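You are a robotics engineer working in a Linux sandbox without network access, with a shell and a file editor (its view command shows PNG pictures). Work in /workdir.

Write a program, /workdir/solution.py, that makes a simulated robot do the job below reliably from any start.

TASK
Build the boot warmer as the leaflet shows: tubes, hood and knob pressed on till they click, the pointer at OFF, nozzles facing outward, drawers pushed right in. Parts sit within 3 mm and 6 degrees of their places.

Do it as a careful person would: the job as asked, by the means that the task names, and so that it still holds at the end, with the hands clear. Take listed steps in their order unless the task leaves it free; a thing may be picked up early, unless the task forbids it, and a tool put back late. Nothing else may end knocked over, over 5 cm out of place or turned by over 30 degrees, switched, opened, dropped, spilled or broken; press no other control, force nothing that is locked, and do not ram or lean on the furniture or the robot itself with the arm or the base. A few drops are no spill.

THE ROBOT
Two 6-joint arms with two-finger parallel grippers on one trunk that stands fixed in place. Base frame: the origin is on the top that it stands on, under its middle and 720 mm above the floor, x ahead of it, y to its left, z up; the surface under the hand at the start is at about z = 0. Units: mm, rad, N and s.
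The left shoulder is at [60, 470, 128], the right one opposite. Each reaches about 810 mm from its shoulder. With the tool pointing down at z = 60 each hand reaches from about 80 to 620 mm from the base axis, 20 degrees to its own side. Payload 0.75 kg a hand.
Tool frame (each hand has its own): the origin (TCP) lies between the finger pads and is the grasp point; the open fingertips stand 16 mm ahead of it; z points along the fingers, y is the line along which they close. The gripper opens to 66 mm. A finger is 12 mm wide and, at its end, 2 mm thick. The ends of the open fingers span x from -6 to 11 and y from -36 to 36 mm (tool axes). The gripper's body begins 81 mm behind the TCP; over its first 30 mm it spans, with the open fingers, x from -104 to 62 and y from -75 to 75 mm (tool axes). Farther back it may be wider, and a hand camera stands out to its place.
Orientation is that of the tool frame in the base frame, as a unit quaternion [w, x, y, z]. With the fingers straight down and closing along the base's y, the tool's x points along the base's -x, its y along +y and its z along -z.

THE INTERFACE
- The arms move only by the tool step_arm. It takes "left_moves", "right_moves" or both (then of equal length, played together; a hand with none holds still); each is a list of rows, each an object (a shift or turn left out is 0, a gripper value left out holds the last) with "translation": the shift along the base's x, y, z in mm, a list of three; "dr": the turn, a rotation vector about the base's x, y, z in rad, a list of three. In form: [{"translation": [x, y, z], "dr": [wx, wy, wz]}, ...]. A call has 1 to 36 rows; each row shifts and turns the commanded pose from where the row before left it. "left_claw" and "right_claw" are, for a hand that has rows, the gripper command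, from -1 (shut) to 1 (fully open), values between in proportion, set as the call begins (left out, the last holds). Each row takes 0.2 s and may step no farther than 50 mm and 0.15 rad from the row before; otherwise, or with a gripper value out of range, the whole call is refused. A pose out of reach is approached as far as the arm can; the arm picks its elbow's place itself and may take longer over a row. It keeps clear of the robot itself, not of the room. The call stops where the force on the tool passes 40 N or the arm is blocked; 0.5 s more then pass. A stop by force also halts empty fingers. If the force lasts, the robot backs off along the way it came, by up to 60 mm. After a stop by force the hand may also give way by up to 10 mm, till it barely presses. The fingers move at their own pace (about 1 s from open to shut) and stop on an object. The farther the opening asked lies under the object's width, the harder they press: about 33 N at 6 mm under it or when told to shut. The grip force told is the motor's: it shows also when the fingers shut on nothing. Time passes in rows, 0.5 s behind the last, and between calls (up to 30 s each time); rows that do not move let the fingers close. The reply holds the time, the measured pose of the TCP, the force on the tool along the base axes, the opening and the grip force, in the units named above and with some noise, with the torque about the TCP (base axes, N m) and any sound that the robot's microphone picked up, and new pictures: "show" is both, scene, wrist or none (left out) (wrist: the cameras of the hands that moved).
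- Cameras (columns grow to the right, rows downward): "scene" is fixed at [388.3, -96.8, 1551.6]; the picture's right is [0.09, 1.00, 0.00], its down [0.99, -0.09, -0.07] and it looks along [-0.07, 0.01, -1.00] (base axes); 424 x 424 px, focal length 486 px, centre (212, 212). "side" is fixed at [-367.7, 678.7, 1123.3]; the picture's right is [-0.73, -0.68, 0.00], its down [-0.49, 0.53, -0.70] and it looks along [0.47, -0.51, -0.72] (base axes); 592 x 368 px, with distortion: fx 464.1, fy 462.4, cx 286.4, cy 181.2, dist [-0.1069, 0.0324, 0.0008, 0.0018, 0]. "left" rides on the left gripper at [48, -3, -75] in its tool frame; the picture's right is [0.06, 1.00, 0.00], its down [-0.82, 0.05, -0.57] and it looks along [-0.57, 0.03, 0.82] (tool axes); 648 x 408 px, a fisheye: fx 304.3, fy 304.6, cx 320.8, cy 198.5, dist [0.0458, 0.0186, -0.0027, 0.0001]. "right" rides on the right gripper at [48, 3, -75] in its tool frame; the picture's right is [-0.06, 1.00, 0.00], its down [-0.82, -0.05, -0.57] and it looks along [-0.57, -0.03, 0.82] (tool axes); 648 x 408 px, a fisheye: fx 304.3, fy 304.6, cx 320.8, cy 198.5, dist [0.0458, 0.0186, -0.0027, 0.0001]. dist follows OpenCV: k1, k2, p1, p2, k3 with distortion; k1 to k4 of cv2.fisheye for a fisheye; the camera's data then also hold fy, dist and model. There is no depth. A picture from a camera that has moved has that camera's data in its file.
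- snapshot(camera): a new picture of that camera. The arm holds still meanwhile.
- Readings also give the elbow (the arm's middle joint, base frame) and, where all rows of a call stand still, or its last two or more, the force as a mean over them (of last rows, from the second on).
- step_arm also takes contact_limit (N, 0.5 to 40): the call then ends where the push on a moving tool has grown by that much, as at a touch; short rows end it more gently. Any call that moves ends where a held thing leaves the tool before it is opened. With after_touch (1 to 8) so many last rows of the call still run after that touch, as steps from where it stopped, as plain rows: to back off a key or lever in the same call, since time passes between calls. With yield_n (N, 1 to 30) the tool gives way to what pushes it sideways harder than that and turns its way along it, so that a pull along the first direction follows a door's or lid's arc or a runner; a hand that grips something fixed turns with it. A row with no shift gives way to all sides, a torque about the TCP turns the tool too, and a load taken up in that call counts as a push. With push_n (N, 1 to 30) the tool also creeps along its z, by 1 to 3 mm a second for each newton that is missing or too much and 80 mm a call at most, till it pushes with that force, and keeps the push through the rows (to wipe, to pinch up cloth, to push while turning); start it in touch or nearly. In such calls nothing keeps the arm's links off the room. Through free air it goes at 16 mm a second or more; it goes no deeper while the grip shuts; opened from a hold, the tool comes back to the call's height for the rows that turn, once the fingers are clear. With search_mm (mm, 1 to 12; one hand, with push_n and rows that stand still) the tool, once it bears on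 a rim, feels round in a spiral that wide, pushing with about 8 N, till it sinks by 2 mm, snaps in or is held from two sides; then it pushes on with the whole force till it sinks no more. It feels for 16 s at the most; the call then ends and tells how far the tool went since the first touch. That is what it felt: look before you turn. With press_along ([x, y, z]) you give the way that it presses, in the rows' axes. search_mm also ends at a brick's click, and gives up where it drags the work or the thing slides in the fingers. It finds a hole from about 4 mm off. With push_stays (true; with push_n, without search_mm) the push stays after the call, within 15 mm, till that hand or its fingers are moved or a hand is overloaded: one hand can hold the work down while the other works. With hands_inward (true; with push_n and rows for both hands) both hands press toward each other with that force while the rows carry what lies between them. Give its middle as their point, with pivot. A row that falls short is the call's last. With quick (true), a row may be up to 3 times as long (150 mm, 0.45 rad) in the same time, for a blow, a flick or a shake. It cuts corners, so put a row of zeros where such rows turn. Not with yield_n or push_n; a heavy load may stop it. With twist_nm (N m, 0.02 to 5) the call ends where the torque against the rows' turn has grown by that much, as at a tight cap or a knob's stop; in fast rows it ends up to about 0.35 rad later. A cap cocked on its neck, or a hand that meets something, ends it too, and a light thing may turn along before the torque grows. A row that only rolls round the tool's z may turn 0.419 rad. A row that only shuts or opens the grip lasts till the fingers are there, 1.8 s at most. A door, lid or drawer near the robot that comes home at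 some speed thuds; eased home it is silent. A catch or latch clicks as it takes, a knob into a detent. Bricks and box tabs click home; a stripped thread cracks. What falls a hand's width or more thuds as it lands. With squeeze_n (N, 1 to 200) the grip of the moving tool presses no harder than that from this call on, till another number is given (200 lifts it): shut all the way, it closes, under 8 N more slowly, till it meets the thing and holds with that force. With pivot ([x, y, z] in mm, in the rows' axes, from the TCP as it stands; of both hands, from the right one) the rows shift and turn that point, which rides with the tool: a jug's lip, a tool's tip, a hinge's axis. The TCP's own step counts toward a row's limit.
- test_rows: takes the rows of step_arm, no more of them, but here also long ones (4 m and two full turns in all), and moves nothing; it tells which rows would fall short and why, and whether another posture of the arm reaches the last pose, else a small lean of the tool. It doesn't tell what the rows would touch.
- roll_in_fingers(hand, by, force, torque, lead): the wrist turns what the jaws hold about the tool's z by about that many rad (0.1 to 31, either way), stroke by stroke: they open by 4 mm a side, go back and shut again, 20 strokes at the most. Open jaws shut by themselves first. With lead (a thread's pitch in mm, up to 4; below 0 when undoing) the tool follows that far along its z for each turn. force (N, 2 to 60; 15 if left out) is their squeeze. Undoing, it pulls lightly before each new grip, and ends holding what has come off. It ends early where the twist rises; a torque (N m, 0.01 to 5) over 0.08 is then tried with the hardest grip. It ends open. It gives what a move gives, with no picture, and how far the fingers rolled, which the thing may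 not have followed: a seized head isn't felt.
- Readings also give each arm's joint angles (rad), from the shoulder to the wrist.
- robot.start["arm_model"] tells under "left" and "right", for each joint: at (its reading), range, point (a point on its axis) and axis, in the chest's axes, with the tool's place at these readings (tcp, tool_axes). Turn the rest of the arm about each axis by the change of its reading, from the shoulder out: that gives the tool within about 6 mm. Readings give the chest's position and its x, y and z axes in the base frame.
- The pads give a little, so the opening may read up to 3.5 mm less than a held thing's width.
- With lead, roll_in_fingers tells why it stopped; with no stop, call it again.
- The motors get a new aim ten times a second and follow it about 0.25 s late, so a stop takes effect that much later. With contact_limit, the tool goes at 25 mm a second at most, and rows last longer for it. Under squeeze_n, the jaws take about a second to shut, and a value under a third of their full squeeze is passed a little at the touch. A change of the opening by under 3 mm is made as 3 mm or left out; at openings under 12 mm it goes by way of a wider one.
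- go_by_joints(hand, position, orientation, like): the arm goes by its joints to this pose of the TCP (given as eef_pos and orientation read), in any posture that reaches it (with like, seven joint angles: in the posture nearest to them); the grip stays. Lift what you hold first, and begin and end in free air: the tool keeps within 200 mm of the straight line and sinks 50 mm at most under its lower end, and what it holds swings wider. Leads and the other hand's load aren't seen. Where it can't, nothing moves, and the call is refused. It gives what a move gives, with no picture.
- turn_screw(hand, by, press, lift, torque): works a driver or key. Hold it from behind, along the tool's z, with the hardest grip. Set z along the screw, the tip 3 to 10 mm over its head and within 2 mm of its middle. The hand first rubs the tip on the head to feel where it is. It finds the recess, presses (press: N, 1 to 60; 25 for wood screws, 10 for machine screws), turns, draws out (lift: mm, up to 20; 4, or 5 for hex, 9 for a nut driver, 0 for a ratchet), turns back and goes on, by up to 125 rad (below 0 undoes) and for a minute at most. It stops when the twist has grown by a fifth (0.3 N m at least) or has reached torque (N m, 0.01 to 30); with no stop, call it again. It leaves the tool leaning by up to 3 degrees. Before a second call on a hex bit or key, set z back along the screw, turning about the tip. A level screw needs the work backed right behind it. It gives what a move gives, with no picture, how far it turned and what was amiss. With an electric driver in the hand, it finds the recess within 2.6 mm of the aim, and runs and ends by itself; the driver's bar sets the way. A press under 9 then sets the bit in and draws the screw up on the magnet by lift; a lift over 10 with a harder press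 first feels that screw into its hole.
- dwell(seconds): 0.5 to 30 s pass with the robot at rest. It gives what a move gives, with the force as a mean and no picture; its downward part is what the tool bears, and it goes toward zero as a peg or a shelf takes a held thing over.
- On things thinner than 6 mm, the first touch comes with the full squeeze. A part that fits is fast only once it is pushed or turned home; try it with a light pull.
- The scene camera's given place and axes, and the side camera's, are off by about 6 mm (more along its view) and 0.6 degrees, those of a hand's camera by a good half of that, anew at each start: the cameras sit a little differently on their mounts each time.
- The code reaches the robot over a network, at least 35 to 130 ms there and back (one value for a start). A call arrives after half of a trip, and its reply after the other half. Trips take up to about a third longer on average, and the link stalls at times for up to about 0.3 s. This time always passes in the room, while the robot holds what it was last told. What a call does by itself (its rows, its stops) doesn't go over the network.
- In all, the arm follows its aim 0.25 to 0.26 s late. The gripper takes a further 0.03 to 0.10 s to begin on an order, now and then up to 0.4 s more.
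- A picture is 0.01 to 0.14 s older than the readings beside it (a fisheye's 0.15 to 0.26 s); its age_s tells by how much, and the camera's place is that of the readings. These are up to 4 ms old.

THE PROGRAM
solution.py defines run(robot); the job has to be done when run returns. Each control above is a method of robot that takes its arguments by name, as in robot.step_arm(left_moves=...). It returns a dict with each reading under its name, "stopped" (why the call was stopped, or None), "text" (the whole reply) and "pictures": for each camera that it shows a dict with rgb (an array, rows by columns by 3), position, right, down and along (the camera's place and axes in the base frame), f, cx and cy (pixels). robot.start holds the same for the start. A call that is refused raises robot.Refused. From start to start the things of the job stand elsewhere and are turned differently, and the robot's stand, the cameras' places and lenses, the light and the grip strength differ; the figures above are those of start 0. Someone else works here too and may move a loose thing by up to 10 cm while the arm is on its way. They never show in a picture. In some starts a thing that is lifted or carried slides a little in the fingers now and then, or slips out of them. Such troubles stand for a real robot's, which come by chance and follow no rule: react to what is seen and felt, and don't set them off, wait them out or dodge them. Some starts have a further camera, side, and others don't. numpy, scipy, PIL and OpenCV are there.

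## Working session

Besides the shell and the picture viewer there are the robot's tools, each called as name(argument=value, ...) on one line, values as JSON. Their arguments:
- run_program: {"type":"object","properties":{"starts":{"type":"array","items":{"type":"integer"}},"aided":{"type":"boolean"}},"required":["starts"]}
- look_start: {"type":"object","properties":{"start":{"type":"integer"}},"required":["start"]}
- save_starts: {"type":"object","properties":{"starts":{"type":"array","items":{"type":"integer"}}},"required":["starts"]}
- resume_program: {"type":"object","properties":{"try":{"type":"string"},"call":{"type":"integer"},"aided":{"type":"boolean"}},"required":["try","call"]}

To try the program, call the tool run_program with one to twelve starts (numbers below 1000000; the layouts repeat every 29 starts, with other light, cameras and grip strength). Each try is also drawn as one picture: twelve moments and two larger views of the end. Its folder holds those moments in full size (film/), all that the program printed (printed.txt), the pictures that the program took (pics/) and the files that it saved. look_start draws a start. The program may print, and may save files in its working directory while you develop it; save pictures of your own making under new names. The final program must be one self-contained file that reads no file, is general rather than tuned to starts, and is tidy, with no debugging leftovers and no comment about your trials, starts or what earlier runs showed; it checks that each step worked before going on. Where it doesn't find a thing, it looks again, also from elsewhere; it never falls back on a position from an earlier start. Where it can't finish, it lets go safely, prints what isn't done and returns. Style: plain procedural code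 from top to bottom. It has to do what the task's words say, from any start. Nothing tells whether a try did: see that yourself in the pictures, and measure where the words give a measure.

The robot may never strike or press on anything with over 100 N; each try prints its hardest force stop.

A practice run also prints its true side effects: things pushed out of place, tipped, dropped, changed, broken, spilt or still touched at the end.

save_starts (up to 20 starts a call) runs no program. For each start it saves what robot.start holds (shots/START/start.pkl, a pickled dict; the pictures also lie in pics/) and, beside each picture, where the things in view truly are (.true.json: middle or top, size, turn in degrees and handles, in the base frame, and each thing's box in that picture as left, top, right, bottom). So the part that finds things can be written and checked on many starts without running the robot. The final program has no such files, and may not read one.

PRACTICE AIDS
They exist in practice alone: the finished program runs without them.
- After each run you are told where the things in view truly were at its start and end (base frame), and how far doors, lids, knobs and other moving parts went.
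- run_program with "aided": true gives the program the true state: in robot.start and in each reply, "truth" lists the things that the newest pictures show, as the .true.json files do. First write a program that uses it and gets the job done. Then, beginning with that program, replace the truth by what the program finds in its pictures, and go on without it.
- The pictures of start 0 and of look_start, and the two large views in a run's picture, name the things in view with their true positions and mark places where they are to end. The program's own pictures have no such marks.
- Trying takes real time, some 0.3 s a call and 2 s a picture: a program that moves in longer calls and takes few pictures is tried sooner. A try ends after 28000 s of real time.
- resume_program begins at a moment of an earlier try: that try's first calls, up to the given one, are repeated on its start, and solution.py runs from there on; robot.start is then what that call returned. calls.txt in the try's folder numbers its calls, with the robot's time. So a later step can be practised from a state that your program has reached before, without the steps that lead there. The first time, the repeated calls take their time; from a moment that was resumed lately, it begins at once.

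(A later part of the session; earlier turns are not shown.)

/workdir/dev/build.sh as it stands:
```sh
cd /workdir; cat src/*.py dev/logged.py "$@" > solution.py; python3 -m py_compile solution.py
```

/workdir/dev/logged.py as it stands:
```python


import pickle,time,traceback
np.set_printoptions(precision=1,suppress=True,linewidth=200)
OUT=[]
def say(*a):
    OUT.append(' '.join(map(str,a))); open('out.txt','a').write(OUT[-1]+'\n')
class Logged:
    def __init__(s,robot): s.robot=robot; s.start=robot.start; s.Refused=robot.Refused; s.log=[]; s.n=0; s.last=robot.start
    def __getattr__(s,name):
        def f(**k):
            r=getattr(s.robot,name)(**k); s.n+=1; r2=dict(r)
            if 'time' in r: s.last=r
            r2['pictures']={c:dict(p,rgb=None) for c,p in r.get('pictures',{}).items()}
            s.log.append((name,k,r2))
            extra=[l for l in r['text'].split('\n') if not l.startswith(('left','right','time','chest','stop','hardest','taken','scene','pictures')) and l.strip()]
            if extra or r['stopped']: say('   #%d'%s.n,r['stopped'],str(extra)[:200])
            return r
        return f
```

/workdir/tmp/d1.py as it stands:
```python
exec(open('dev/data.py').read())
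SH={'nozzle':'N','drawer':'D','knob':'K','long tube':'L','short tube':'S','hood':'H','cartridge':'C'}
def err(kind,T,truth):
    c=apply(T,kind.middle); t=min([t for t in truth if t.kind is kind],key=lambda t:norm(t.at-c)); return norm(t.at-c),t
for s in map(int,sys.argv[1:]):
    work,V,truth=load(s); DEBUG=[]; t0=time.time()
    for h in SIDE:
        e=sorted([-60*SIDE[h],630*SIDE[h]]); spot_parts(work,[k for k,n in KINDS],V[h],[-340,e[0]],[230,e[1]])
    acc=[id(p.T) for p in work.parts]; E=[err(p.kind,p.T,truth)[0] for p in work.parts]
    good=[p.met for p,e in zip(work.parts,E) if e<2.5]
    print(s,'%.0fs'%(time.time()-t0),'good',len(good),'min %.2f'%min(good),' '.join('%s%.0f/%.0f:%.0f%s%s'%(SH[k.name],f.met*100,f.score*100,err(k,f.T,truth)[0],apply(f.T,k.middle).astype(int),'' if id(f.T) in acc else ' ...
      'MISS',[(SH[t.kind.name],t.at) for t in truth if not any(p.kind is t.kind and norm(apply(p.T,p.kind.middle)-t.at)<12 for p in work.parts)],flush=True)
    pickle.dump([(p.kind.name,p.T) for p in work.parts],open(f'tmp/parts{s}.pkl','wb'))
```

View /workdir/tmp/b.png

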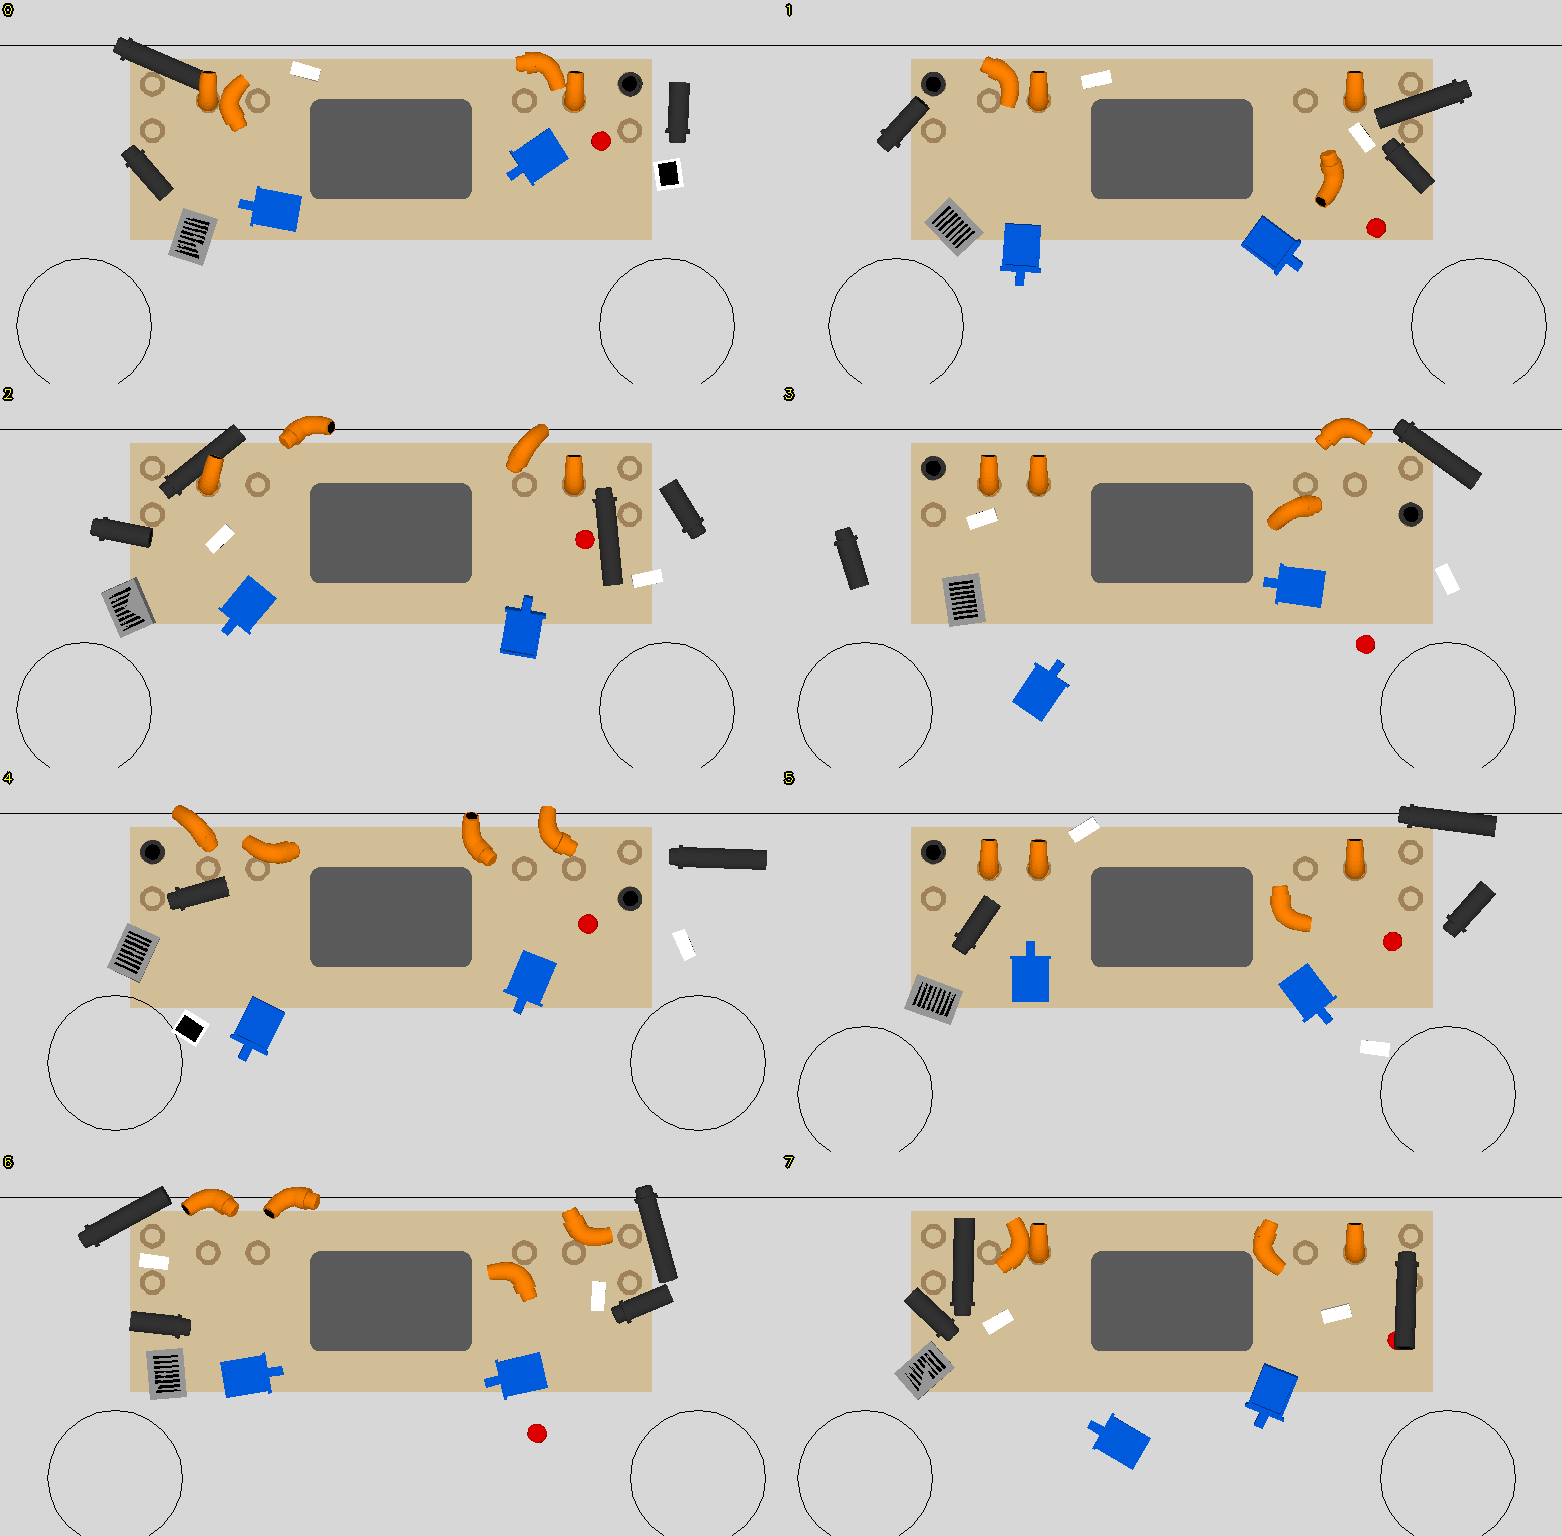

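View /workdir/tmp/a.png

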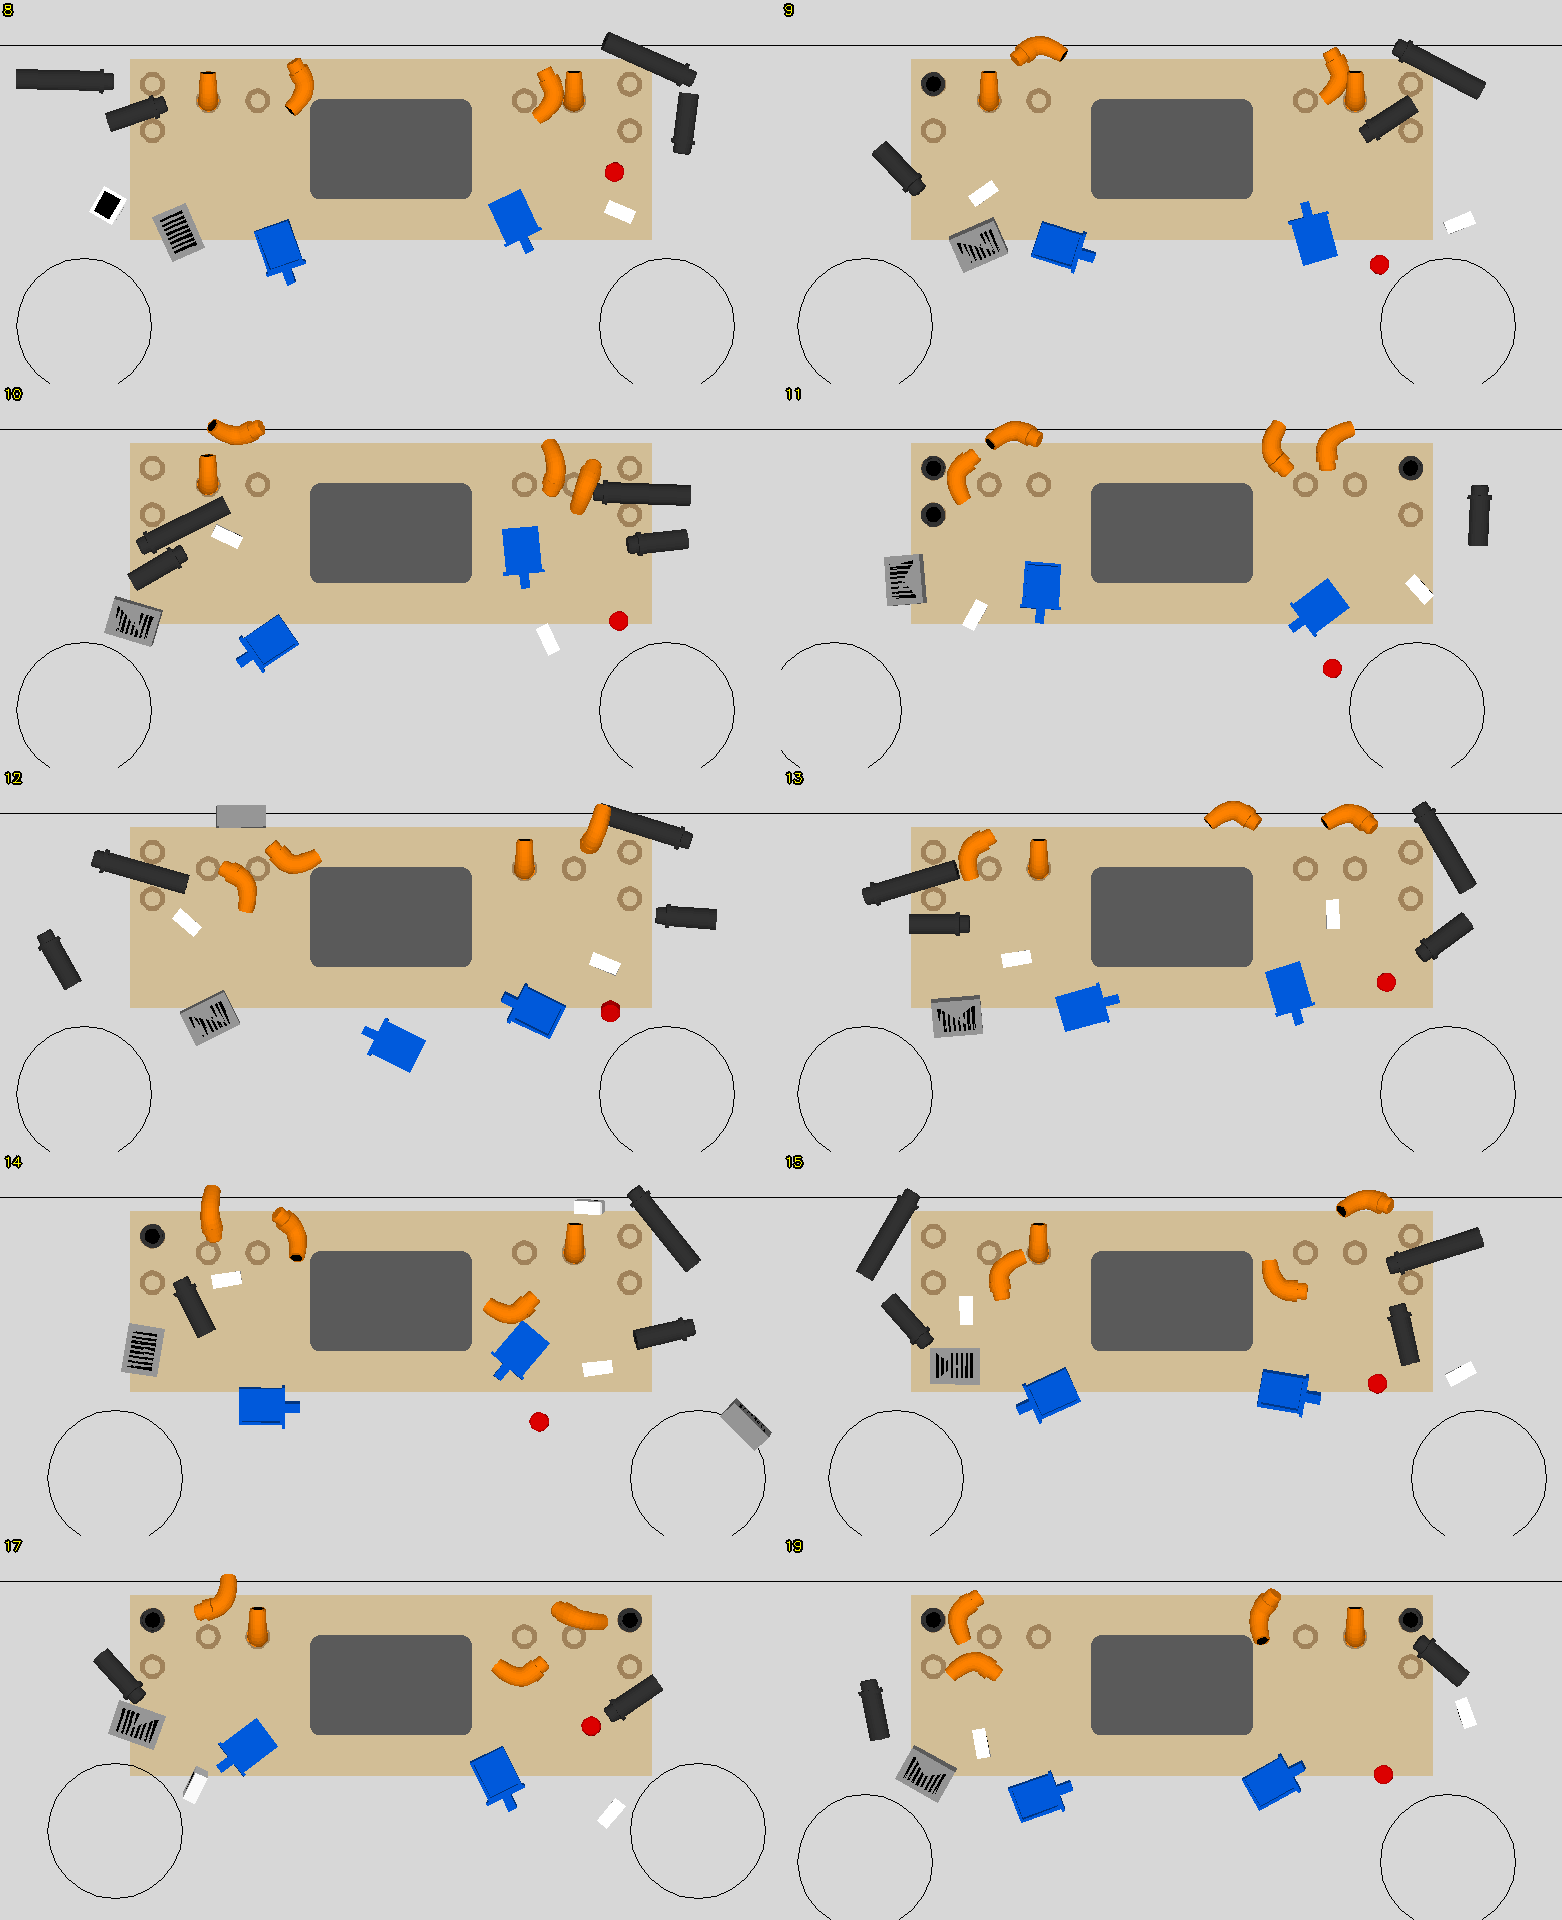

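```bash
cd /workdir; sh dev/build.sh dev/e7.py; tail -15 solution.py
```

```text
            extra=[l for l in r['text'].split('\n') if not l.startswith(('left','right','time','chest','stop','hardest','taken','scene','pictures')) and l.strip()]
            if extra or r['stopped']: say('   #%d'%s.n,r['stopped'],str(extra)[:200])
            return r
        return f
def run(robot):
    robot=Logged(robot); res={}
    try:
        work=set_up(robot)
        for arm in work.arms.values():
            views=calibrate(work,arm); res[arm.hand]=[(v.q,v.opening) for v in views]
            say(arm.hand,len(views),'t',robot.last['time'],arm.offsets*57,arm.stand[:3,3],untwist(invert(arm.given_stand)@arm.stand)*[57,57,57,1,1,1])
        park(work,arm); robot.snapshot(camera='scene')
        res['arms']=work.arms; res['mast']=work.mast
    except Exception: say(traceback.format_exc())
    pickle.dump((res,robot.log),open('log.pkl','wb'))
```

run_program(starts=[16,18,20,21,22,23,24,25,26,27,28], aided=true)

```text
start 16: the program ran to its end; ended at 150 s after 37 calls; force stops 0; side effects: none; picture: runs/013_start16/film.png
truly, at the start (base frame, mm): orange nozzle middle [503.0, 147.0, 21.0], turned -132.0 degrees; orange nozzle middle [486.0, -229.0, 20.0], turned -94.0 degrees; orange nozzle middle [439.0, 270.0, 49.0], turned 0.0 degrees; orange nozzle middle [485.0, -359.0, 21.0], turned 19.0 degrees; white filter cartridge middle [526.0, 84.0, 10.0], turned 33.0 degrees; blue drip drawer middle [220.0, 205.0, 22.0], turned -114.0 degrees; white filter cartridge middle [238.0, -422.0, 31.0], turned 166.0 degrees; blue drip drawer middle [254.0, -238.0, 22.0], turned -172.0 degrees; long air tube middle [396.0, 494.0, 17.0], turned -4.0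 degrees; long air tube middle [450.0, -410.0, 89.0], turned -90.0 degrees; short air tube middle [323.0, 336.0, 27.0], turned -38.0 degrees; short air tube middle [343.0, -487.0, 18.0], turned -123.0 degrees; grey filter hood middle [196.0, 338.0, 24.0], turned -41.0 degrees; red timer knob middle [156.0, -343.0, 9.0], turned 106.0 degrees; boot warmer base middle [345.0, -25.0, 49.0], turned -90.0 degrees; beige work board middle [345.0, -25.0, 14.0], turned -90.0 degrees
truly, at the end (base frame, mm): orange nozzle middle [503.0, 147.0, 21.0], turned -132.0 degrees; orange nozzle middle [486.0, -229.0, 20.0], turned -94.0 degrees; orange nozzle middle [439.0, 270.0, 49.0], turned 0.0 degrees; orange nozzle middle [485.0, -359.0, 21.0], turned 19.0 degrees; white filter cartridge middle [526.0, 84.0, 10.0], turned 33.0 degrees; blue drip drawer middle [220.0, 205.0, 22.0], turned -114.0 degrees; white filter cartridge middle [238.0, -422.0, 31.0], turned 166.0 degrees; blue drip drawer middle [254.0, -238.0, 22.0], turned -172.0 degrees; long air tube middle [396.0, 494.0, 17.0], turned -4.0 degrees; long air tube middle [450.0, -410.0, 89.0], turned -90.0 degrees; short air tube middle [323.0, 336.0, 27.0], turned -38.0 degrees; short air tube middle [343.0, -487.0, 18.0], turned -123.0 degrees; grey filter hood middle [196.0, 338.0, 24.0], turned -41.0 degrees; red timer knob middle [156.0, -343.0, 9.0], turned 106.0 degrees; leaflet middle [619.0, 360.0, 133.0], turned -90.0 degrees; leaflet middle [619.0, -410.0, 133.0], turned -90.0 degrees

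start 18: the program ran to its end; ended at 157 s after 40 calls; force stops 0; side effects: none; picture: runs/013_start18/film.png
truly, at the start (base frame, mm): orange nozzle middle [439.0, 140.0, 49.0], turned 0.0 degrees; orange nozzle middle [357.0, -363.0, 30.0], turned 176.0 degrees; orange nozzle middle [439.0, 220.0, 49.0], turned 0.0 degrees; orange nozzle middle [410.0, -415.0, 24.0], turned 113.0 degrees; white filter cartridge middle [355.0, 375.0, 10.0], turned 1.0 degrees; blue drip drawer middle [295.0, 155.0, 22.0], turned -4.0 degrees; white filter cartridge middle [395.0, -539.0, 22.0], turned -66.0 degrees; blue drip drawer middle [188.0, -279.0, 20.0], turned 38.0 degrees; long air tube middle [450.0, 310.0, 89.0], turned -90.0 degrees; long air tube middle [475.0, -493.0, 25.0], turned -180.0 degrees; short air tube middle [349.0, 252.0, 27.0], turned -150.0 degrees; short air tube middle [342.0, -472.0, 26.0], turned -5.0 degrees; grey filter hood middle [236.0, 348.0, 23.0], turned 77.0 degrees; red timer knob middle [240.0, -420.0, 18.0], turned -125.0 degrees; boot warmer base middle [345.0, -75.0, 49.0], turned -90.0 degrees; leaflet middle [619.0, 310.0, 133.0], turned -90.0 degrees
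truly, at the end (base frame, mm): orange nozzle middle [439.0, 140.0, 49.0], turned 0.0 degrees; orange nozzle middle [357.0, -363.0, 30.0], turned 176.0 degrees; orange nozzle middle [439.0, 220.0, 49.0], turned 0.0 degrees; orange nozzle middle [410.0, -415.0, 24.0], turned 113.0 degrees; white filter cartridge middle [355.0, 375.0, 10.0], turned 1.0 degrees; blue drip drawer middle [295.0, 155.0, 22.0], turned -4.0 degrees; white filter cartridge middle [395.0, -539.0, 22.0], turned -66.0 degrees; blue drip drawer middle [188.0, -279.0, 20.0], turned 38.0 degrees; long air tube middle [450.0, 310.0, 89.0], turned -90.0 degrees; long air tube middle [475.0, -493.0, 25.0], turned -180.0 degrees; short air tube middle [349.0, 252.0, 27.0], turned -150.0 degrees; short air tube middle [342.0, -472.0, 26.0], turned -5.0 degrees; grey filter hood middle [236.0, 348.0, 23.0], turned 77.0 degrees; red timer knob middle [240.0, -420.0, 18.0], turned -125.0 degrees; leaflet middle [619.0, 310.0, 133.0], turned -90.0 degrees; leaflet middle [619.0, -460.0, 133.0], turned -90.0 degrees

start 20: the program ran to its end; ended at 153 s after 39 calls; force stops 0; side effects: none; picture: runs/013_start20/film.png
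truly, at the start (base frame, mm): orange nozzle middle [439.0, 190.0, 49.0], turned 0.0 degrees; orange nozzle middle [371.0, -226.0, 24.0], turned -37.0 degrees; orange nozzle middle [431.0, 295.0, 24.0], turned -125.0 degrees; orange nozzle middle [499.0, -267.0, 20.0], turned 142.0 degrees; white filter cartridge middle [338.0, 250.0, 31.0], turned -157.0 degrees; blue drip drawer middle [200.0, 121.0, 22.0], turned 73.0 degrees; white filter cartridge middle [327.0, -263.0, 31.0], turned 179.0 degrees; blue drip drawer middle [245.0, -239.0, 22.0], turned -90.0 degrees; long air tube middle [379.0, 436.0, 18.0], turned 89.0 degrees; long air tube middle [437.0, -468.0, 22.0], turned -67.0 degrees; short air tube middle [297.0, 347.0, 27.0], turned -36.0 degrees; short air tube middle [307.0, -481.0, 20.0], turned 164.0 degrees; grey filter hood middle [203.0, 346.0, 25.0], turned -71.0 degrees; red timer knob middle [255.0, -339.0, 18.0], turned 127.0 degrees; boot warmer base middle [345.0, -25.0, 49.0], turned -90.0 degrees; beige work board middle [345.0, -25.0, 14.0], turned -90.0 degrees
truly, at the end (base frame, mm): orange nozzle middle [439.0, 190.0, 49.0], turned 0.0 degrees; orange nozzle middle [371.0, -226.0, 24.0], turned -37.0 degrees; orange nozzle middle [431.0, 295.0, 24.0], turned -125.0 degrees; orange nozzle middle [499.0, -267.0, 20.0], turned 142.0 degrees; white filter cartridge middle [338.0, 250.0, 31.0], turned -157.0 degrees; blue drip drawer middle [200.0, 121.0, 22.0], turned 73.0 degrees; white filter cartridge middle [327.0, -263.0, 31.0], turned 179.0 degrees; blue drip drawer middle [245.0, -239.0, 22.0], turned -90.0 degrees; long air tube middle [379.0, 436.0, 18.0], turned 89.0 degrees; long air tube middle [437.0, -468.0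, 22.0], turned -67.0 degrees; short air tube middle [297.0, 347.0, 27.0], turned -36.0 degrees; short air tube middle [307.0, -481.0, 20.0], turned 164.0 degrees; grey filter hood middle [203.0, 346.0, 25.0], turned -71.0 degrees; red timer knob middle [255.0, -339.0, 18.0], turned 127.0 degrees; leaflet middle [619.0, 360.0, 133.0], turned -90.0 degrees; leaflet middle [619.0, -410.0, 133.0], turned -90.0 degrees

start 21: the program ran to its end; ended at 173 s after 43 calls; force stops 0; side effects: none; picture: runs/013_start21/film.png
truly, at the start (base frame, mm): orange nozzle middle [389.0, 240.0, 49.0], turned 0.0 degrees; orange nozzle middle [301.0, -148.0, 24.0], turned -7.0 degrees; orange nozzle middle [389.0, 320.0, 49.0], turned 0.0 degrees; orange nozzle middle [389.0, -270.0, 49.0], turned 0.0 degrees; white filter cartridge middle [419.0, 92.0, 31.0], turned 47.0 degrees; blue drip drawer middle [56.0, 256.0, 13.0], turned 101.0 degrees; white filter cartridge middle [227.0, -348.0, 31.0], turned 49.0 degrees; blue drip drawer middle [143.0, -166.0, 21.0], turned -125.0 degrees; long air tube middle [330.0, 546.0, 17.0], turned -7.0 degrees; long air tube middle [387.0, -458.0, 18.0], turned 103.0 degrees; short air tube middle [271.0, 434.0, 26.0], turned 178.0 degrees; short air tube middle [251.0, -429.0, 18.0], turned -58.0 degrees; grey filter hood middle [230.0, 364.0, 25.0], turned -93.0 degrees; red timer knob middle [142.0, -310.0, 15.0], turned -149.0 degrees; boot warmer base middle [295.0, 25.0, 49.0], turned -90.0 degrees; beige work board middle [295.0, 25.0, 14.0], turned -90.0 degrees
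truly, at the end (base frame, mm): orange nozzle middle [389.0, 240.0, 49.0], turned 0.0 degrees; orange nozzle middle [301.0, -148.0, 24.0], turned -7.0 degrees; orange nozzle middle [389.0, 320.0, 49.0], turned 0.0 degrees; orange nozzle middle [389.0, -270.0, 49.0], turned 0.0 degrees; white filter cartridge middle [419.0, 92.0, 31.0], turned 47.0 degrees; blue drip drawer middle [56.0, 256.0, 13.0], turned 101.0 degrees; white filter cartridge middle [227.0, -348.0, 31.0], turned 49.0 degrees; blue drip drawer middle [143.0, -166.0, 21.0], turned -125.0 degrees; long air tube middle [330.0, 546.0, 17.0], turned -7.0 degrees; long air tube middle [387.0, -458.0, 18.0], turned 103.0 degrees; short air tube middle [271.0, 434.0, 26.0], turned 178.0 degrees; short air tube middle [251.0, -429.0, 18.0], turned -58.0 degrees; grey filter hood middle [230.0, 364.0, 25.0], turned -93.0 degrees; red timer knob middle [142.0, -310.0, 15.0], turned -149.0 degrees; leaflet middle [569.0, -360.0, 133.0], turned -90.0 degrees; leaflet middle [569.0, 410.0, 133.0], turned -90.0 degrees

start 22: the program ran to its end; ended at 153 s after 40 calls; force stops 0; side effects: none; picture: runs/013_start22/film.png
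truly, at the start (base frame, mm): orange nozzle middle [518.0, 129.0, 21.0], turned -29.0 degrees; orange nozzle middle [439.0, -240.0, 49.0], turned 0.0 degrees; orange nozzle middle [439.0, 270.0, 49.0], turned 0.0 degrees; orange nozzle middle [480.0, -270.0, 21.0], turned -49.0 degrees; white filter cartridge middle [323.0, 228.0, 31.0], turned -22.0 degrees; blue drip drawer middle [179.0, 98.0, 19.0], turned 115.0 degrees; white filter cartridge middle [327.0, -371.0, 31.0], turned -72.0 degrees; blue drip drawer middle [332.0, -248.0, 22.0], turned -83.0 degrees; long air tube middle [501.0, 324.0, 22.0], turned -4.0 degrees; long air tube middle [450.0, -410.0, 89.0], turned -90.0 degrees; short air tube middle [402.0, 300.0, 27.0], turned -76.0 degrees; short air tube middle [319.0, -537.0, 18.0], turned 56.0 degrees; grey filter hood middle [244.0, 301.0, 25.0], turned 175.0 degrees; red timer knob middle [261.0, -389.0, 18.0], turned -37.0 degrees; boot warmer base middle [345.0, -25.0, 49.0], turned -90.0 degrees; beige work board middle [345.0, -25.0, 14.0], turned -90.0 degrees
truly, at the end (base frame, mm): orange nozzle middle [518.0, 129.0, 21.0], turned -29.0 degrees; orange nozzle middle [439.0, -240.0, 49.0], turned 0.0 degrees; orange nozzle middle [439.0, 270.0, 49.0], turned 0.0 degrees; orange nozzle middle [480.0, -270.0, 21.0], turned -49.0 degrees; white filter cartridge middle [323.0, 228.0, 31.0], turned -22.0 degrees; blue drip drawer middle [179.0, 98.0, 19.0], turned 115.0 degrees; white filter cartridge middle [327.0, -371.0, 31.0], turned -72.0 degrees; blue drip drawer middle [332.0, -248.0, 22.0], turned -83.0 degrees; long air tube middle [501.0, 324.0, 22.0], turned -4.0 degrees; long air tube middle [450.0, -410.0, 89.0], turned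 -90.0 degrees; short air tube middle [402.0, 300.0, 27.0], turned -76.0 degrees; short air tube middle [319.0, -537.0, 18.0], turned 56.0 degrees; grey filter hood middle [244.0, 301.0, 25.0], turned 175.0 degrees; red timer knob middle [261.0, -389.0, 18.0], turned -37.0 degrees; leaflet middle [619.0, -410.0, 133.0], turned -90.0 degrees; leaflet middle [619.0, 360.0, 133.0], turned -90.0 degrees

start 23: the program ran to its end; ended at 165 s after 41 calls; force stops 0; side effects: none; picture: runs/013_start23/film.png
truly, at the start (base frame, mm): orange nozzle middle [441.0, 181.0, 49.0], turned -171.0 degrees; orange nozzle middle [439.0, -240.0, 49.0], turned 0.0 degrees; orange nozzle middle [513.0, 250.0, 21.0], turned 42.0 degrees; orange nozzle middle [442.0, -352.0, 24.0], turned 160.0 degrees; white filter cartridge middle [254.0, 416.0, 27.0], turned 82.0 degrees; blue drip drawer middle [237.0, 171.0, 22.0], turned 13.0 degrees; white filter cartridge middle [375.0, -342.0, 31.0], turned -142.0 degrees; blue drip drawer middle [206.0, -259.0, 22.0], turned 74.0 degrees; long air tube middle [456.0, 402.0, 24.0], turned -164.0 degrees; long air tube middle [504.0, -410.0, 17.0], turned -1.0 degrees; short air tube middle [327.0, 361.0, 27.0], turned 170.0 degrees; short air tube middle [310.0, -565.0, 18.0], turned -106.0 degrees; grey filter hood middle [205.0, 285.0, 25.0], turned 71.0 degrees; red timer knob middle [260.0, -393.0, 18.0], turned 2.0 degrees; boot warmer base middle [345.0, -25.0, 49.0], turned -90.0 degrees; beige work board middle [345.0, -25.0, 14.0], turned -90.0 degrees
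truly, at the end (base frame, mm): orange nozzle middle [441.0, 181.0, 49.0], turned -171.0 degrees; orange nozzle middle [439.0, -240.0, 49.0], turned 0.0 degrees; orange nozzle middle [513.0, 250.0, 21.0], turned 42.0 degrees; orange nozzle middle [442.0, -352.0, 24.0], turned 160.0 degrees; white filter cartridge middle [254.0, 416.0, 27.0], turned 82.0 degrees; blue drip drawer middle [237.0, 171.0, 22.0], turned 13.0 degrees; white filter cartridge middle [375.0, -342.0, 31.0], turned -142.0 degrees; blue drip drawer middle [206.0, -259.0, 22.0], turned 74.0 degrees; long air tube middle [456.0, 402.0, 24.0], turned -164.0 degrees; long air tube middle [504.0, -410.0, 17.0], turned -1.0 degrees; short air tube middle [327.0, 361.0, 27.0], turned 170.0 degrees; short air tube middle [310.0, -565.0, 18.0], turned -106.0 degrees; grey filter hood middle [205.0, 285.0, 25.0], turned 71.0 degrees; red timer knob middle [260.0, -393.0, 18.0], turned 2.0 degrees; leaflet middle [619.0, -410.0, 133.0], turned -90.0 degrees; leaflet middle [619.0, 360.0, 133.0], turned -90.0 degrees

start 24: the program ran to its end; ended at 152 s after 38 calls; force stops 0; side effects: none; picture: runs/013_start24/film.png
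truly, at the start (base frame, mm): orange nozzle middle [442.0, 135.0, 27.0], turned -52.0 degrees; orange nozzle middle [445.0, -187.0, 24.0], turned -32.0 degrees; orange nozzle middle [439.0, 270.0, 49.0], turned 0.0 degrees; orange nozzle middle [484.0, -354.0, 21.0], turned 78.0 degrees; white filter cartridge middle [376.0, 281.0, 31.0], turned -74.0 degrees; blue drip drawer middle [187.0, 172.0, 20.0], turned 74.0 degrees; white filter cartridge middle [266.0, -336.0, 31.0], turned -22.0 degrees; blue drip drawer middle [245.0, -239.0, 22.0], turned -90.0 degrees; long air tube middle [338.0, 415.0, 23.0], turned 142.0 degrees; long air tube middle [417.0, -456.0, 23.0], turned -168.0 degrees; short air tube middle [296.0, 416.0, 22.0], turned 136.0 degrees; short air tube middle [291.0, -477.0, 23.0], turned -20.0 degrees; grey filter hood middle [189.0, 374.0, 21.0], turned 174.0 degrees; red timer knob middle [192.0, -393.0, 15.0], turned 31.0 degrees; boot warmer base middle [345.0, -25.0, 49.0], turned -90.0 degrees; beige work board middle [345.0, -25.0, 14.0], turned -90.0 degrees
truly, at the end (base frame, mm): orange nozzle middle [442.0, 135.0, 27.0], turned -52.0 degrees; orange nozzle middle [445.0, -187.0, 24.0], turned -32.0 degrees; orange nozzle middle [439.0, 270.0, 49.0], turned 0.0 degrees; orange nozzle middle [484.0, -354.0, 21.0], turned 78.0 degrees; white filter cartridge middle [376.0, 281.0, 31.0], turned -74.0 degrees; blue drip drawer middle [187.0, 172.0, 20.0], turned 74.0 degrees; white filter cartridge middle [266.0, -336.0, 31.0], turned -22.0 degrees; blue drip drawer middle [245.0, -239.0, 22.0], turned -90.0 degrees; long air tube middle [338.0, 415.0, 23.0], turned 142.0 degrees; long air tube middle [417.0, -456.0, 23.0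], turned -168.0 degrees; short air tube middle [296.0, 416.0, 22.0], turned 136.0 degrees; short air tube middle [291.0, -477.0, 23.0], turned -20.0 degrees; grey filter hood middle [189.0, 374.0, 21.0], turned 174.0 degrees; red timer knob middle [192.0, -393.0, 15.0], turned 31.0 degrees; leaflet middle [619.0, 360.0, 133.0], turned -90.0 degrees; leaflet middle [619.0, -410.0, 133.0], turned -90.0 degrees

start 25: the program ran to its end; ended at 154 s after 40 calls; force stops 0; side effects: none; picture: runs/013_start25/film.png
truly, at the start (base frame, mm): orange nozzle middle [448.0, 201.0, 24.0], turned -5.0 degrees; orange nozzle middle [439.0, -190.0, 49.0], turned 0.0 degrees; orange nozzle middle [408.0, 290.0, 27.0], turned 46.0 degrees; orange nozzle middle [492.0, -310.0, 21.0], turned -114.0 degrees; white filter cartridge middle [333.0, 325.0, 31.0], turned -98.0 degrees; blue drip drawer middle [249.0, 221.0, 22.0], turned 150.0 degrees; white filter cartridge middle [385.0, -413.0, 27.0], turned -90.0 degrees; blue drip drawer middle [211.0, -208.0, 22.0], turned -135.0 degrees; long air tube middle [487.0, 278.0, 25.0], turned -159.0 degrees; long air tube middle [424.0, -496.0, 17.0], turned -10.0 degrees; short air tube middle [375.0, 410.0, 59.0], turned -90.0 degrees; short air tube middle [284.0, -402.0, 24.0], turned -18.0 degrees; grey filter hood middle [258.0, 409.0, 25.0], turned 30.0 degrees; red timer knob middle [162.0, -327.0, 9.0], turned 62.0 degrees; boot warmer base middle [345.0, 25.0, 49.0], turned -90.0 degrees; beige work board middle [345.0, 25.0, 14.0], turned -90.0 degrees
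truly, at the end (base frame, mm): orange nozzle middle [448.0, 201.0, 24.0], turned -5.0 degrees; orange nozzle middle [439.0, -190.0, 49.0], turned 0.0 degrees; orange nozzle middle [408.0, 290.0, 27.0], turned 46.0 degrees; orange nozzle middle [492.0, -310.0, 21.0], turned -114.0 degrees; white filter cartridge middle [333.0, 325.0, 31.0], turned -98.0 degrees; blue drip drawer middle [249.0, 221.0, 22.0], turned 150.0 degrees; white filter cartridge middle [385.0, -413.0, 27.0], turned -90.0 degrees; blue drip drawer middle [211.0, -208.0, 22.0], turned -135.0 degrees; long air tube middle [487.0, 278.0, 25.0], turned -159.0 degrees; long air tube middle [424.0, -496.0, 17.0], turned -10.0 degrees; short air tube middle [375.0, 410.0, 59.0], turned -90.0 degrees; short air tube middle [284.0, -402.0, 24.0], turned -18.0 degrees; grey filter hood middle [258.0, 409.0, 25.0], turned 30.0 degrees; red timer knob middle [162.0, -327.0, 9.0], turned 62.0 degrees; leaflet middle [613.0, -345.0, 133.0], turned -91.0 degrees; leaflet middle [619.0, 410.0, 133.0], turned -90.0 degrees

start 26: the program ran to its end; ended at 144 s after 39 calls; force stops 0; side effects: none; picture: runs/013_start26/film.png
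truly, at the start (base frame, mm): orange nozzle middle [484.0, 170.0, 22.0], turned -31.0 degrees; orange nozzle middle [439.0, -240.0, 49.0], turned 0.0 degrees; orange nozzle middle [439.0, 270.0, 49.0], turned 0.0 degrees; orange nozzle middle [439.0, -320.0, 49.0], turned 0.0 degrees; white filter cartridge middle [306.0, 439.0, 10.0], turned 38.0 degrees; blue drip drawer middle [188.0, 211.0, 20.0], turned -104.0 degrees; white filter cartridge middle [162.0, -324.0, 22.0], turned 113.0 degrees; blue drip drawer middle [245.0, -239.0, 22.0], turned -90.0 degrees; long air tube middle [423.0, 393.0, 87.0], turned 28.0 degrees; long air tube middle [398.0, -569.0, 18.0], turned -106.0 degrees; short air tube middle [382.0, 318.0, 27.0], turned -99.0 degrees; short air tube middle [302.0, -457.0, 23.0], turned -178.0 degrees; grey filter hood middle [241.0, 382.0, 25.0], turned -136.0 degrees; red timer knob middle [282.0, -379.0, 18.0], turned -108.0 degrees; boot warmer base middle [345.0, -25.0, 49.0], turned -90.0 degrees; beige work board middle [345.0, -25.0, 14.0], turned -90.0 degrees
truly, at the end (base frame, mm): orange nozzle middle [484.0, 170.0, 22.0], turned -31.0 degrees; orange nozzle middle [439.0, -240.0, 49.0], turned 0.0 degrees; orange nozzle middle [439.0, 270.0, 49.0], turned 0.0 degrees; orange nozzle middle [439.0, -320.0, 49.0], turned 0.0 degrees; white filter cartridge middle [306.0, 439.0, 10.0], turned 38.0 degrees; blue drip drawer middle [188.0, 211.0, 20.0], turned -104.0 degrees; white filter cartridge middle [162.0, -324.0, 22.0], turned 113.0 degrees; blue drip drawer middle [245.0, -239.0, 22.0], turned -90.0 degrees; long air tube middle [423.0, 393.0, 87.0], turned 28.0 degrees; long air tube middle [398.0, -569.0, 18.0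], turned -106.0 degrees; short air tube middle [382.0, 318.0, 27.0], turned -99.0 degrees; short air tube middle [302.0, -457.0, 23.0], turned -178.0 degrees; grey filter hood middle [241.0, 382.0, 25.0], turned -136.0 degrees; red timer knob middle [282.0, -379.0, 18.0], turned -108.0 degrees; leaflet middle [619.0, 360.0, 133.0], turned -90.0 degrees; leaflet middle [619.0, -410.0, 133.0], turned -90.0 degrees

start 27: the program ran to its end; ended at 158 s after 37 calls; force stops 0; side effects: none; picture: runs/013_start27/film.png
truly, at the start (base frame, mm): orange nozzle middle [354.0, 194.0, 24.0], turned -152.0 degrees; orange nozzle middle [398.0, -82.0, 26.0], turned 73.0 degrees; orange nozzle middle [452.0, 263.0, 21.0], turned -144.0 degrees; orange nozzle middle [432.0, -222.0, 30.0], turned 116.0 degrees; white filter cartridge middle [235.0, 373.0, 31.0], turned -29.0 degrees; blue drip drawer middle [154.0, 213.0, 22.0], turned 8.0 degrees; white filter cartridge middle [314.0, -221.0, 31.0], turned -73.0 degrees; blue drip drawer middle [142.0, -169.0, 21.0], turned 76.0 degrees; long air tube middle [400.0, 410.0, 89.0], turned -90.0 degrees; long air tube middle [428.0, -388.0, 24.0], turned 150.0 degrees; short air tube middle [321.0, 458.0, 22.0], turned -15.0 degrees; short air tube middle [289.0, -354.0, 27.0], turned 13.0 degrees; grey filter hood middle [232.0, 440.0, 25.0], turned 93.0 degrees; red timer knob middle [169.0, -286.0, 18.0], turned -50.0 degrees; boot warmer base middle [295.0, 25.0, 49.0], turned -90.0 degrees; beige work board middle [295.0, 25.0, 14.0], turned -90.0 degrees
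truly, at the end (base frame, mm): orange nozzle middle [354.0, 194.0, 24.0], turned -152.0 degrees; orange nozzle middle [398.0, -82.0, 26.0], turned 73.0 degrees; orange nozzle middle [452.0, 263.0, 21.0], turned -144.0 degrees; orange nozzle middle [432.0, -222.0, 30.0], turned 116.0 degrees; white filter cartridge middle [235.0, 373.0, 31.0], turned -29.0 degrees; blue drip drawer middle [154.0, 213.0, 22.0], turned 8.0 degrees; white filter cartridge middle [314.0, -221.0, 31.0], turned -73.0 degrees; blue drip drawer middle [142.0, -169.0, 21.0], turned 76.0 degrees; long air tube middle [400.0, 410.0, 89.0], turned -90.0 degrees; long air tube middle [428.0, -388.0, 24.0], turned 150.0 degrees; short air tube middle [321.0, 458.0, 22.0], turned -15.0 degrees; short air tube middle [289.0, -354.0, 27.0], turned 13.0 degrees; grey filter hood middle [232.0, 440.0, 25.0], turned 93.0 degrees; red timer knob middle [169.0, -286.0, 18.0], turned -50.0 degrees; leaflet middle [569.0, 410.0, 133.0], turned -90.0 degrees

start 28: the program ran to its end; ended at 148 s after 39 calls; force stops 0; side effects: none; picture: runs/013_start28/film.png
truly, at the start (base frame, mm): orange nozzle middle [439.0, 190.0, 49.0], turned 0.0 degrees; orange nozzle middle [444.0, -200.0, 24.0], turned 106.0 degrees; orange nozzle middle [476.0, 240.0, 22.0], turned 67.0 degrees; orange nozzle middle [500.0, -290.0, 20.0], turned 134.0 degrees; white filter cartridge middle [292.0, 434.0, 10.0], turned -141.0 degrees; blue drip drawer middle [254.0, 187.0, 22.0], turned -41.0 degrees; white filter cartridge middle [158.0, -315.0, 10.0], turned -72.0 degrees; blue drip drawer middle [329.0, -236.0, 22.0], turned -161.0 degrees; long air tube middle [450.0, 360.0, 89.0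], turned -90.0 degrees; long air tube middle [450.0, -410.0, 89.0], turned -90.0 degrees; short air tube middle [356.0, 302.0, 27.0], turned 5.0 degrees; short air tube middle [386.0, -529.0, 18.0], turned 88.0 degrees; grey filter hood middle [231.0, 411.0, 22.0], turned -179.0 degrees; red timer knob middle [254.0, -336.0, 18.0], turned 134.0 degrees; boot warmer base middle [345.0, -25.0, 49.0], turned -90.0 degrees; beige work board middle [345.0, -25.0, 14.0], turned -90.0 degrees
truly, at the end (base frame, mm): orange nozzle middle [439.0, 190.0, 49.0], turned 0.0 degrees; orange nozzle middle [444.0, -200.0, 24.0], turned 106.0 degrees; orange nozzle middle [476.0, 240.0, 22.0], turned 67.0 degrees; orange nozzle middle [500.0, -290.0, 20.0], turned 134.0 degrees; white filter cartridge middle [292.0, 434.0, 10.0], turned -141.0 degrees; blue drip drawer middle [254.0, 187.0, 22.0], turned -41.0 degrees; white filter cartridge middle [158.0, -315.0, 10.0], turned -72.0 degrees; blue drip drawer middle [329.0, -236.0, 22.0], turned -161.0 degrees; long air tube middle [450.0, 360.0, 89.0], turned -90.0 degrees; long air tube middle [450.0, -410.0, 89.0], turned -90.0 degrees; short air tube middle [356.0, 302.0, 27.0], turned 5.0 degrees; short air tube middle [386.0, -529.0, 18.0], turned 88.0 degrees; grey filter hood middle [231.0, 411.0, 22.0], turned -179.0 degrees; red timer knob middle [254.0, -336.0, 18.0], turned 134.0 degrees; leaflet middle [619.0, 360.0, 133.0], turned -90.0 degrees; leaflet middle [619.0, -410.0, 133.0], turned -90.0 degrees
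```

```bash
cd /workdir; export OMP_NUM_THREADS=1 OPENBLAS_NUM_THREADS=1; (python3 tmp/d1.py 16 18 20 21 22 23 > tmp/o1.txt 2>&1 &) ; python3 tmp/d1.py 24 25 26 27 28 > tmp/o2.txt 2>&1; sleep 45; cat tmp/o1.txt tmp/o2.txt; cat runs/013_start2[01]/out.txt
```

```text
16 36s good 13 min 0.58  MISS [('C', array([181., 109.,  10.]))]
18 43s good 14 min 0.58  MISS []
20 42s good 14 min 0.54  MISS []
21 42s good 13 min 0.62  MISS [('S', array([ -44., -454.,   18.]))]
24 38s good 13 min 0.52 S50/51:65[ 11 463  21] H38/20:835[ 163 -372   32] MISS [('L', array([ -7., 440.,  23.]))]
25 42s good 14 min 0.61  MISS []
26 46s good 14 min 0.58  MISS []
Traceback (most recent call last):
  File "/workdir/tmp/d1.py", line 6, in <module>
    work,V,truth=load(s); DEBUG=[]; t0=time.time()
                 ~~~~^^^
  File "<string>", line 12, in load
KeyError: 27
left 16 t 69.0 [ 0.  -0.3  0.1  0.4  0.4 -2.5] [-283.4  495.1  127.7] [-0.   0.2  0.1  6.  -3.  -0.3]
right 16 t 148.4 [ 0.4 -0.1 -0.  -2.1 -1.9  1.7] [-291.1 -443.6  127.3] [-0.1  0.2  0.6  2.5 -1.8 -0.7]
left 16 t 84.8 [ 0.1 -0.4 -0.1 -0.4  1.   2.5] [-231.9  445.3  127.9] [ 0.   0.4  0.1 -1.9  4.5 -0.1]
right 16 t 169.8 [-0.3  0.2  0.1  2.7  0.1  1.7] [-233.3 -497.9  128.4] [ 0.2 -0.2 -0.5 -3.3  1.3  0.4]
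```

```bash
cd /workdir; cat runs/013_start27/out.txt; cat tmp/o1.txt; for s in 22 23 28; do tail -3 runs/013_start$s/out.txt; done; cat tmp/d2.py
```

```text
left 16 t 84.2 [ 0.3 -0.4  0.1 -1.4  0.2  1.6] [-233.7  446.1  127.4] [ -0.2   0.3   0.5   6.8 -21.3  -0.6]
right 15 t 158.1 [-0.2  0.3  0.1  3.4 -1.7  2.2] [-240.  -498.9  127.9] [  0.2  -0.3  -0.4   6.2 -26.3  -0.1]
Traceback (most recent call last):
  File "solution.py", line 1236, in run
    park(work,arm); robot.snapshot(camera='scene')
    ~~~~^^^^^^^^^^
  File "solution.py", line 773, in park
    travel(work, arm, rest)
    ~~~~~~^^^^^^^^^^^^^^^^^
  File "solution.py", line 761, in travel
    raise NoWay("no free way")
<run_path>.NoWay: no free way

16 36s good 13 min 0.58  MISS [('C', array([181., 109.,  10.]))]
18 43s good 14 min 0.58  MISS []
20 42s good 14 min 0.54  MISS []
21 42s good 13 min 0.62  MISS [('S', array([ -44., -454.,   18.]))]
left 16 t 76.0 [ 0.1 -0.1 -0.2 -1.9 -2.6  0.6] [-294.8  497.2  127.7] [-0.1  0.1  0.2 23.1  9.7 -0.3]
right 16 t 149.6 [ 0.1 -0.4 -0.3 -2.1  1.5 -2.8] [-281.  -443.1  127.7] [-0.2  0.5  0.2 32.6  9.3 -0.3]
left 16 t 80.8 [ 0.2  0.5  0.1  0.6 -0.8  1.5] [-286.9  494.7  128.5] [  0.1  -0.5   0.2 -11.2   4.5   0.5]
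right 16 t 161.1 [ 0.1  0.4 -0.3  1.5  0.7  0.3] [-283.7 -447.2  127.7] [ 0.1 -0.2  0.1  1.8  2.7 -0.3]
left 16 t 77.7 [-0.4  0.6 -0.1  2.3  1.7  2. ] [-279.7  492.8  127.4] [ 0.2 -0.6 -0.6  2.9 10.8 -0.6]
right 16 t 145.2 [ 0.1  0.1 -0.2 -1.2 -1.1  0.6] [-289.5 -444.9  127.3] [  0.    0.    0.1 -11.1  13.3  -0.7]
exec(open('dev/data.py').read())
# usage: start:kindkey:side ...
T=[]
for a in sys.argv[1:]:
    s,key,h=a.split(':'); s=int(s); h={'l':'left','r':'right'}[h]; work,V,truth=load(s); kind=BYNAME[key if key!='red' else 'red ']
    P=[(k,t) for n,t in pickle.load(open(f'tmp/parts{s}.pkl','rb')) for k,_ in KINDS if k.name==n]
    ts=[t for t in truth if t.kind is kind and t.at[1]*SIDE[h]>0]
    t=max(ts,key=lambda t:min([norm(apply(Tp,k.middle)-t.at) for k,Tp in P if k is kind]+[999])); print(a,t.at,t.yaw,t.tilt)
    def sc(v):
        u=project(v.lens,apply(invert(v.camera),t.at)); return in_picture(v,u,20) and uncovered(v,[])[int(u[1]),int(u[0])]/norm(v.camera[:3,3]-t.at)
    for v in sorted(V[h],key=sc,reverse=True)[:4]: T.append(label(draw(v,[(k.model,Tp) for k,Tp in P if k.paint==kind.paint],2,400,t.at),a))
sheet(T,4)
```

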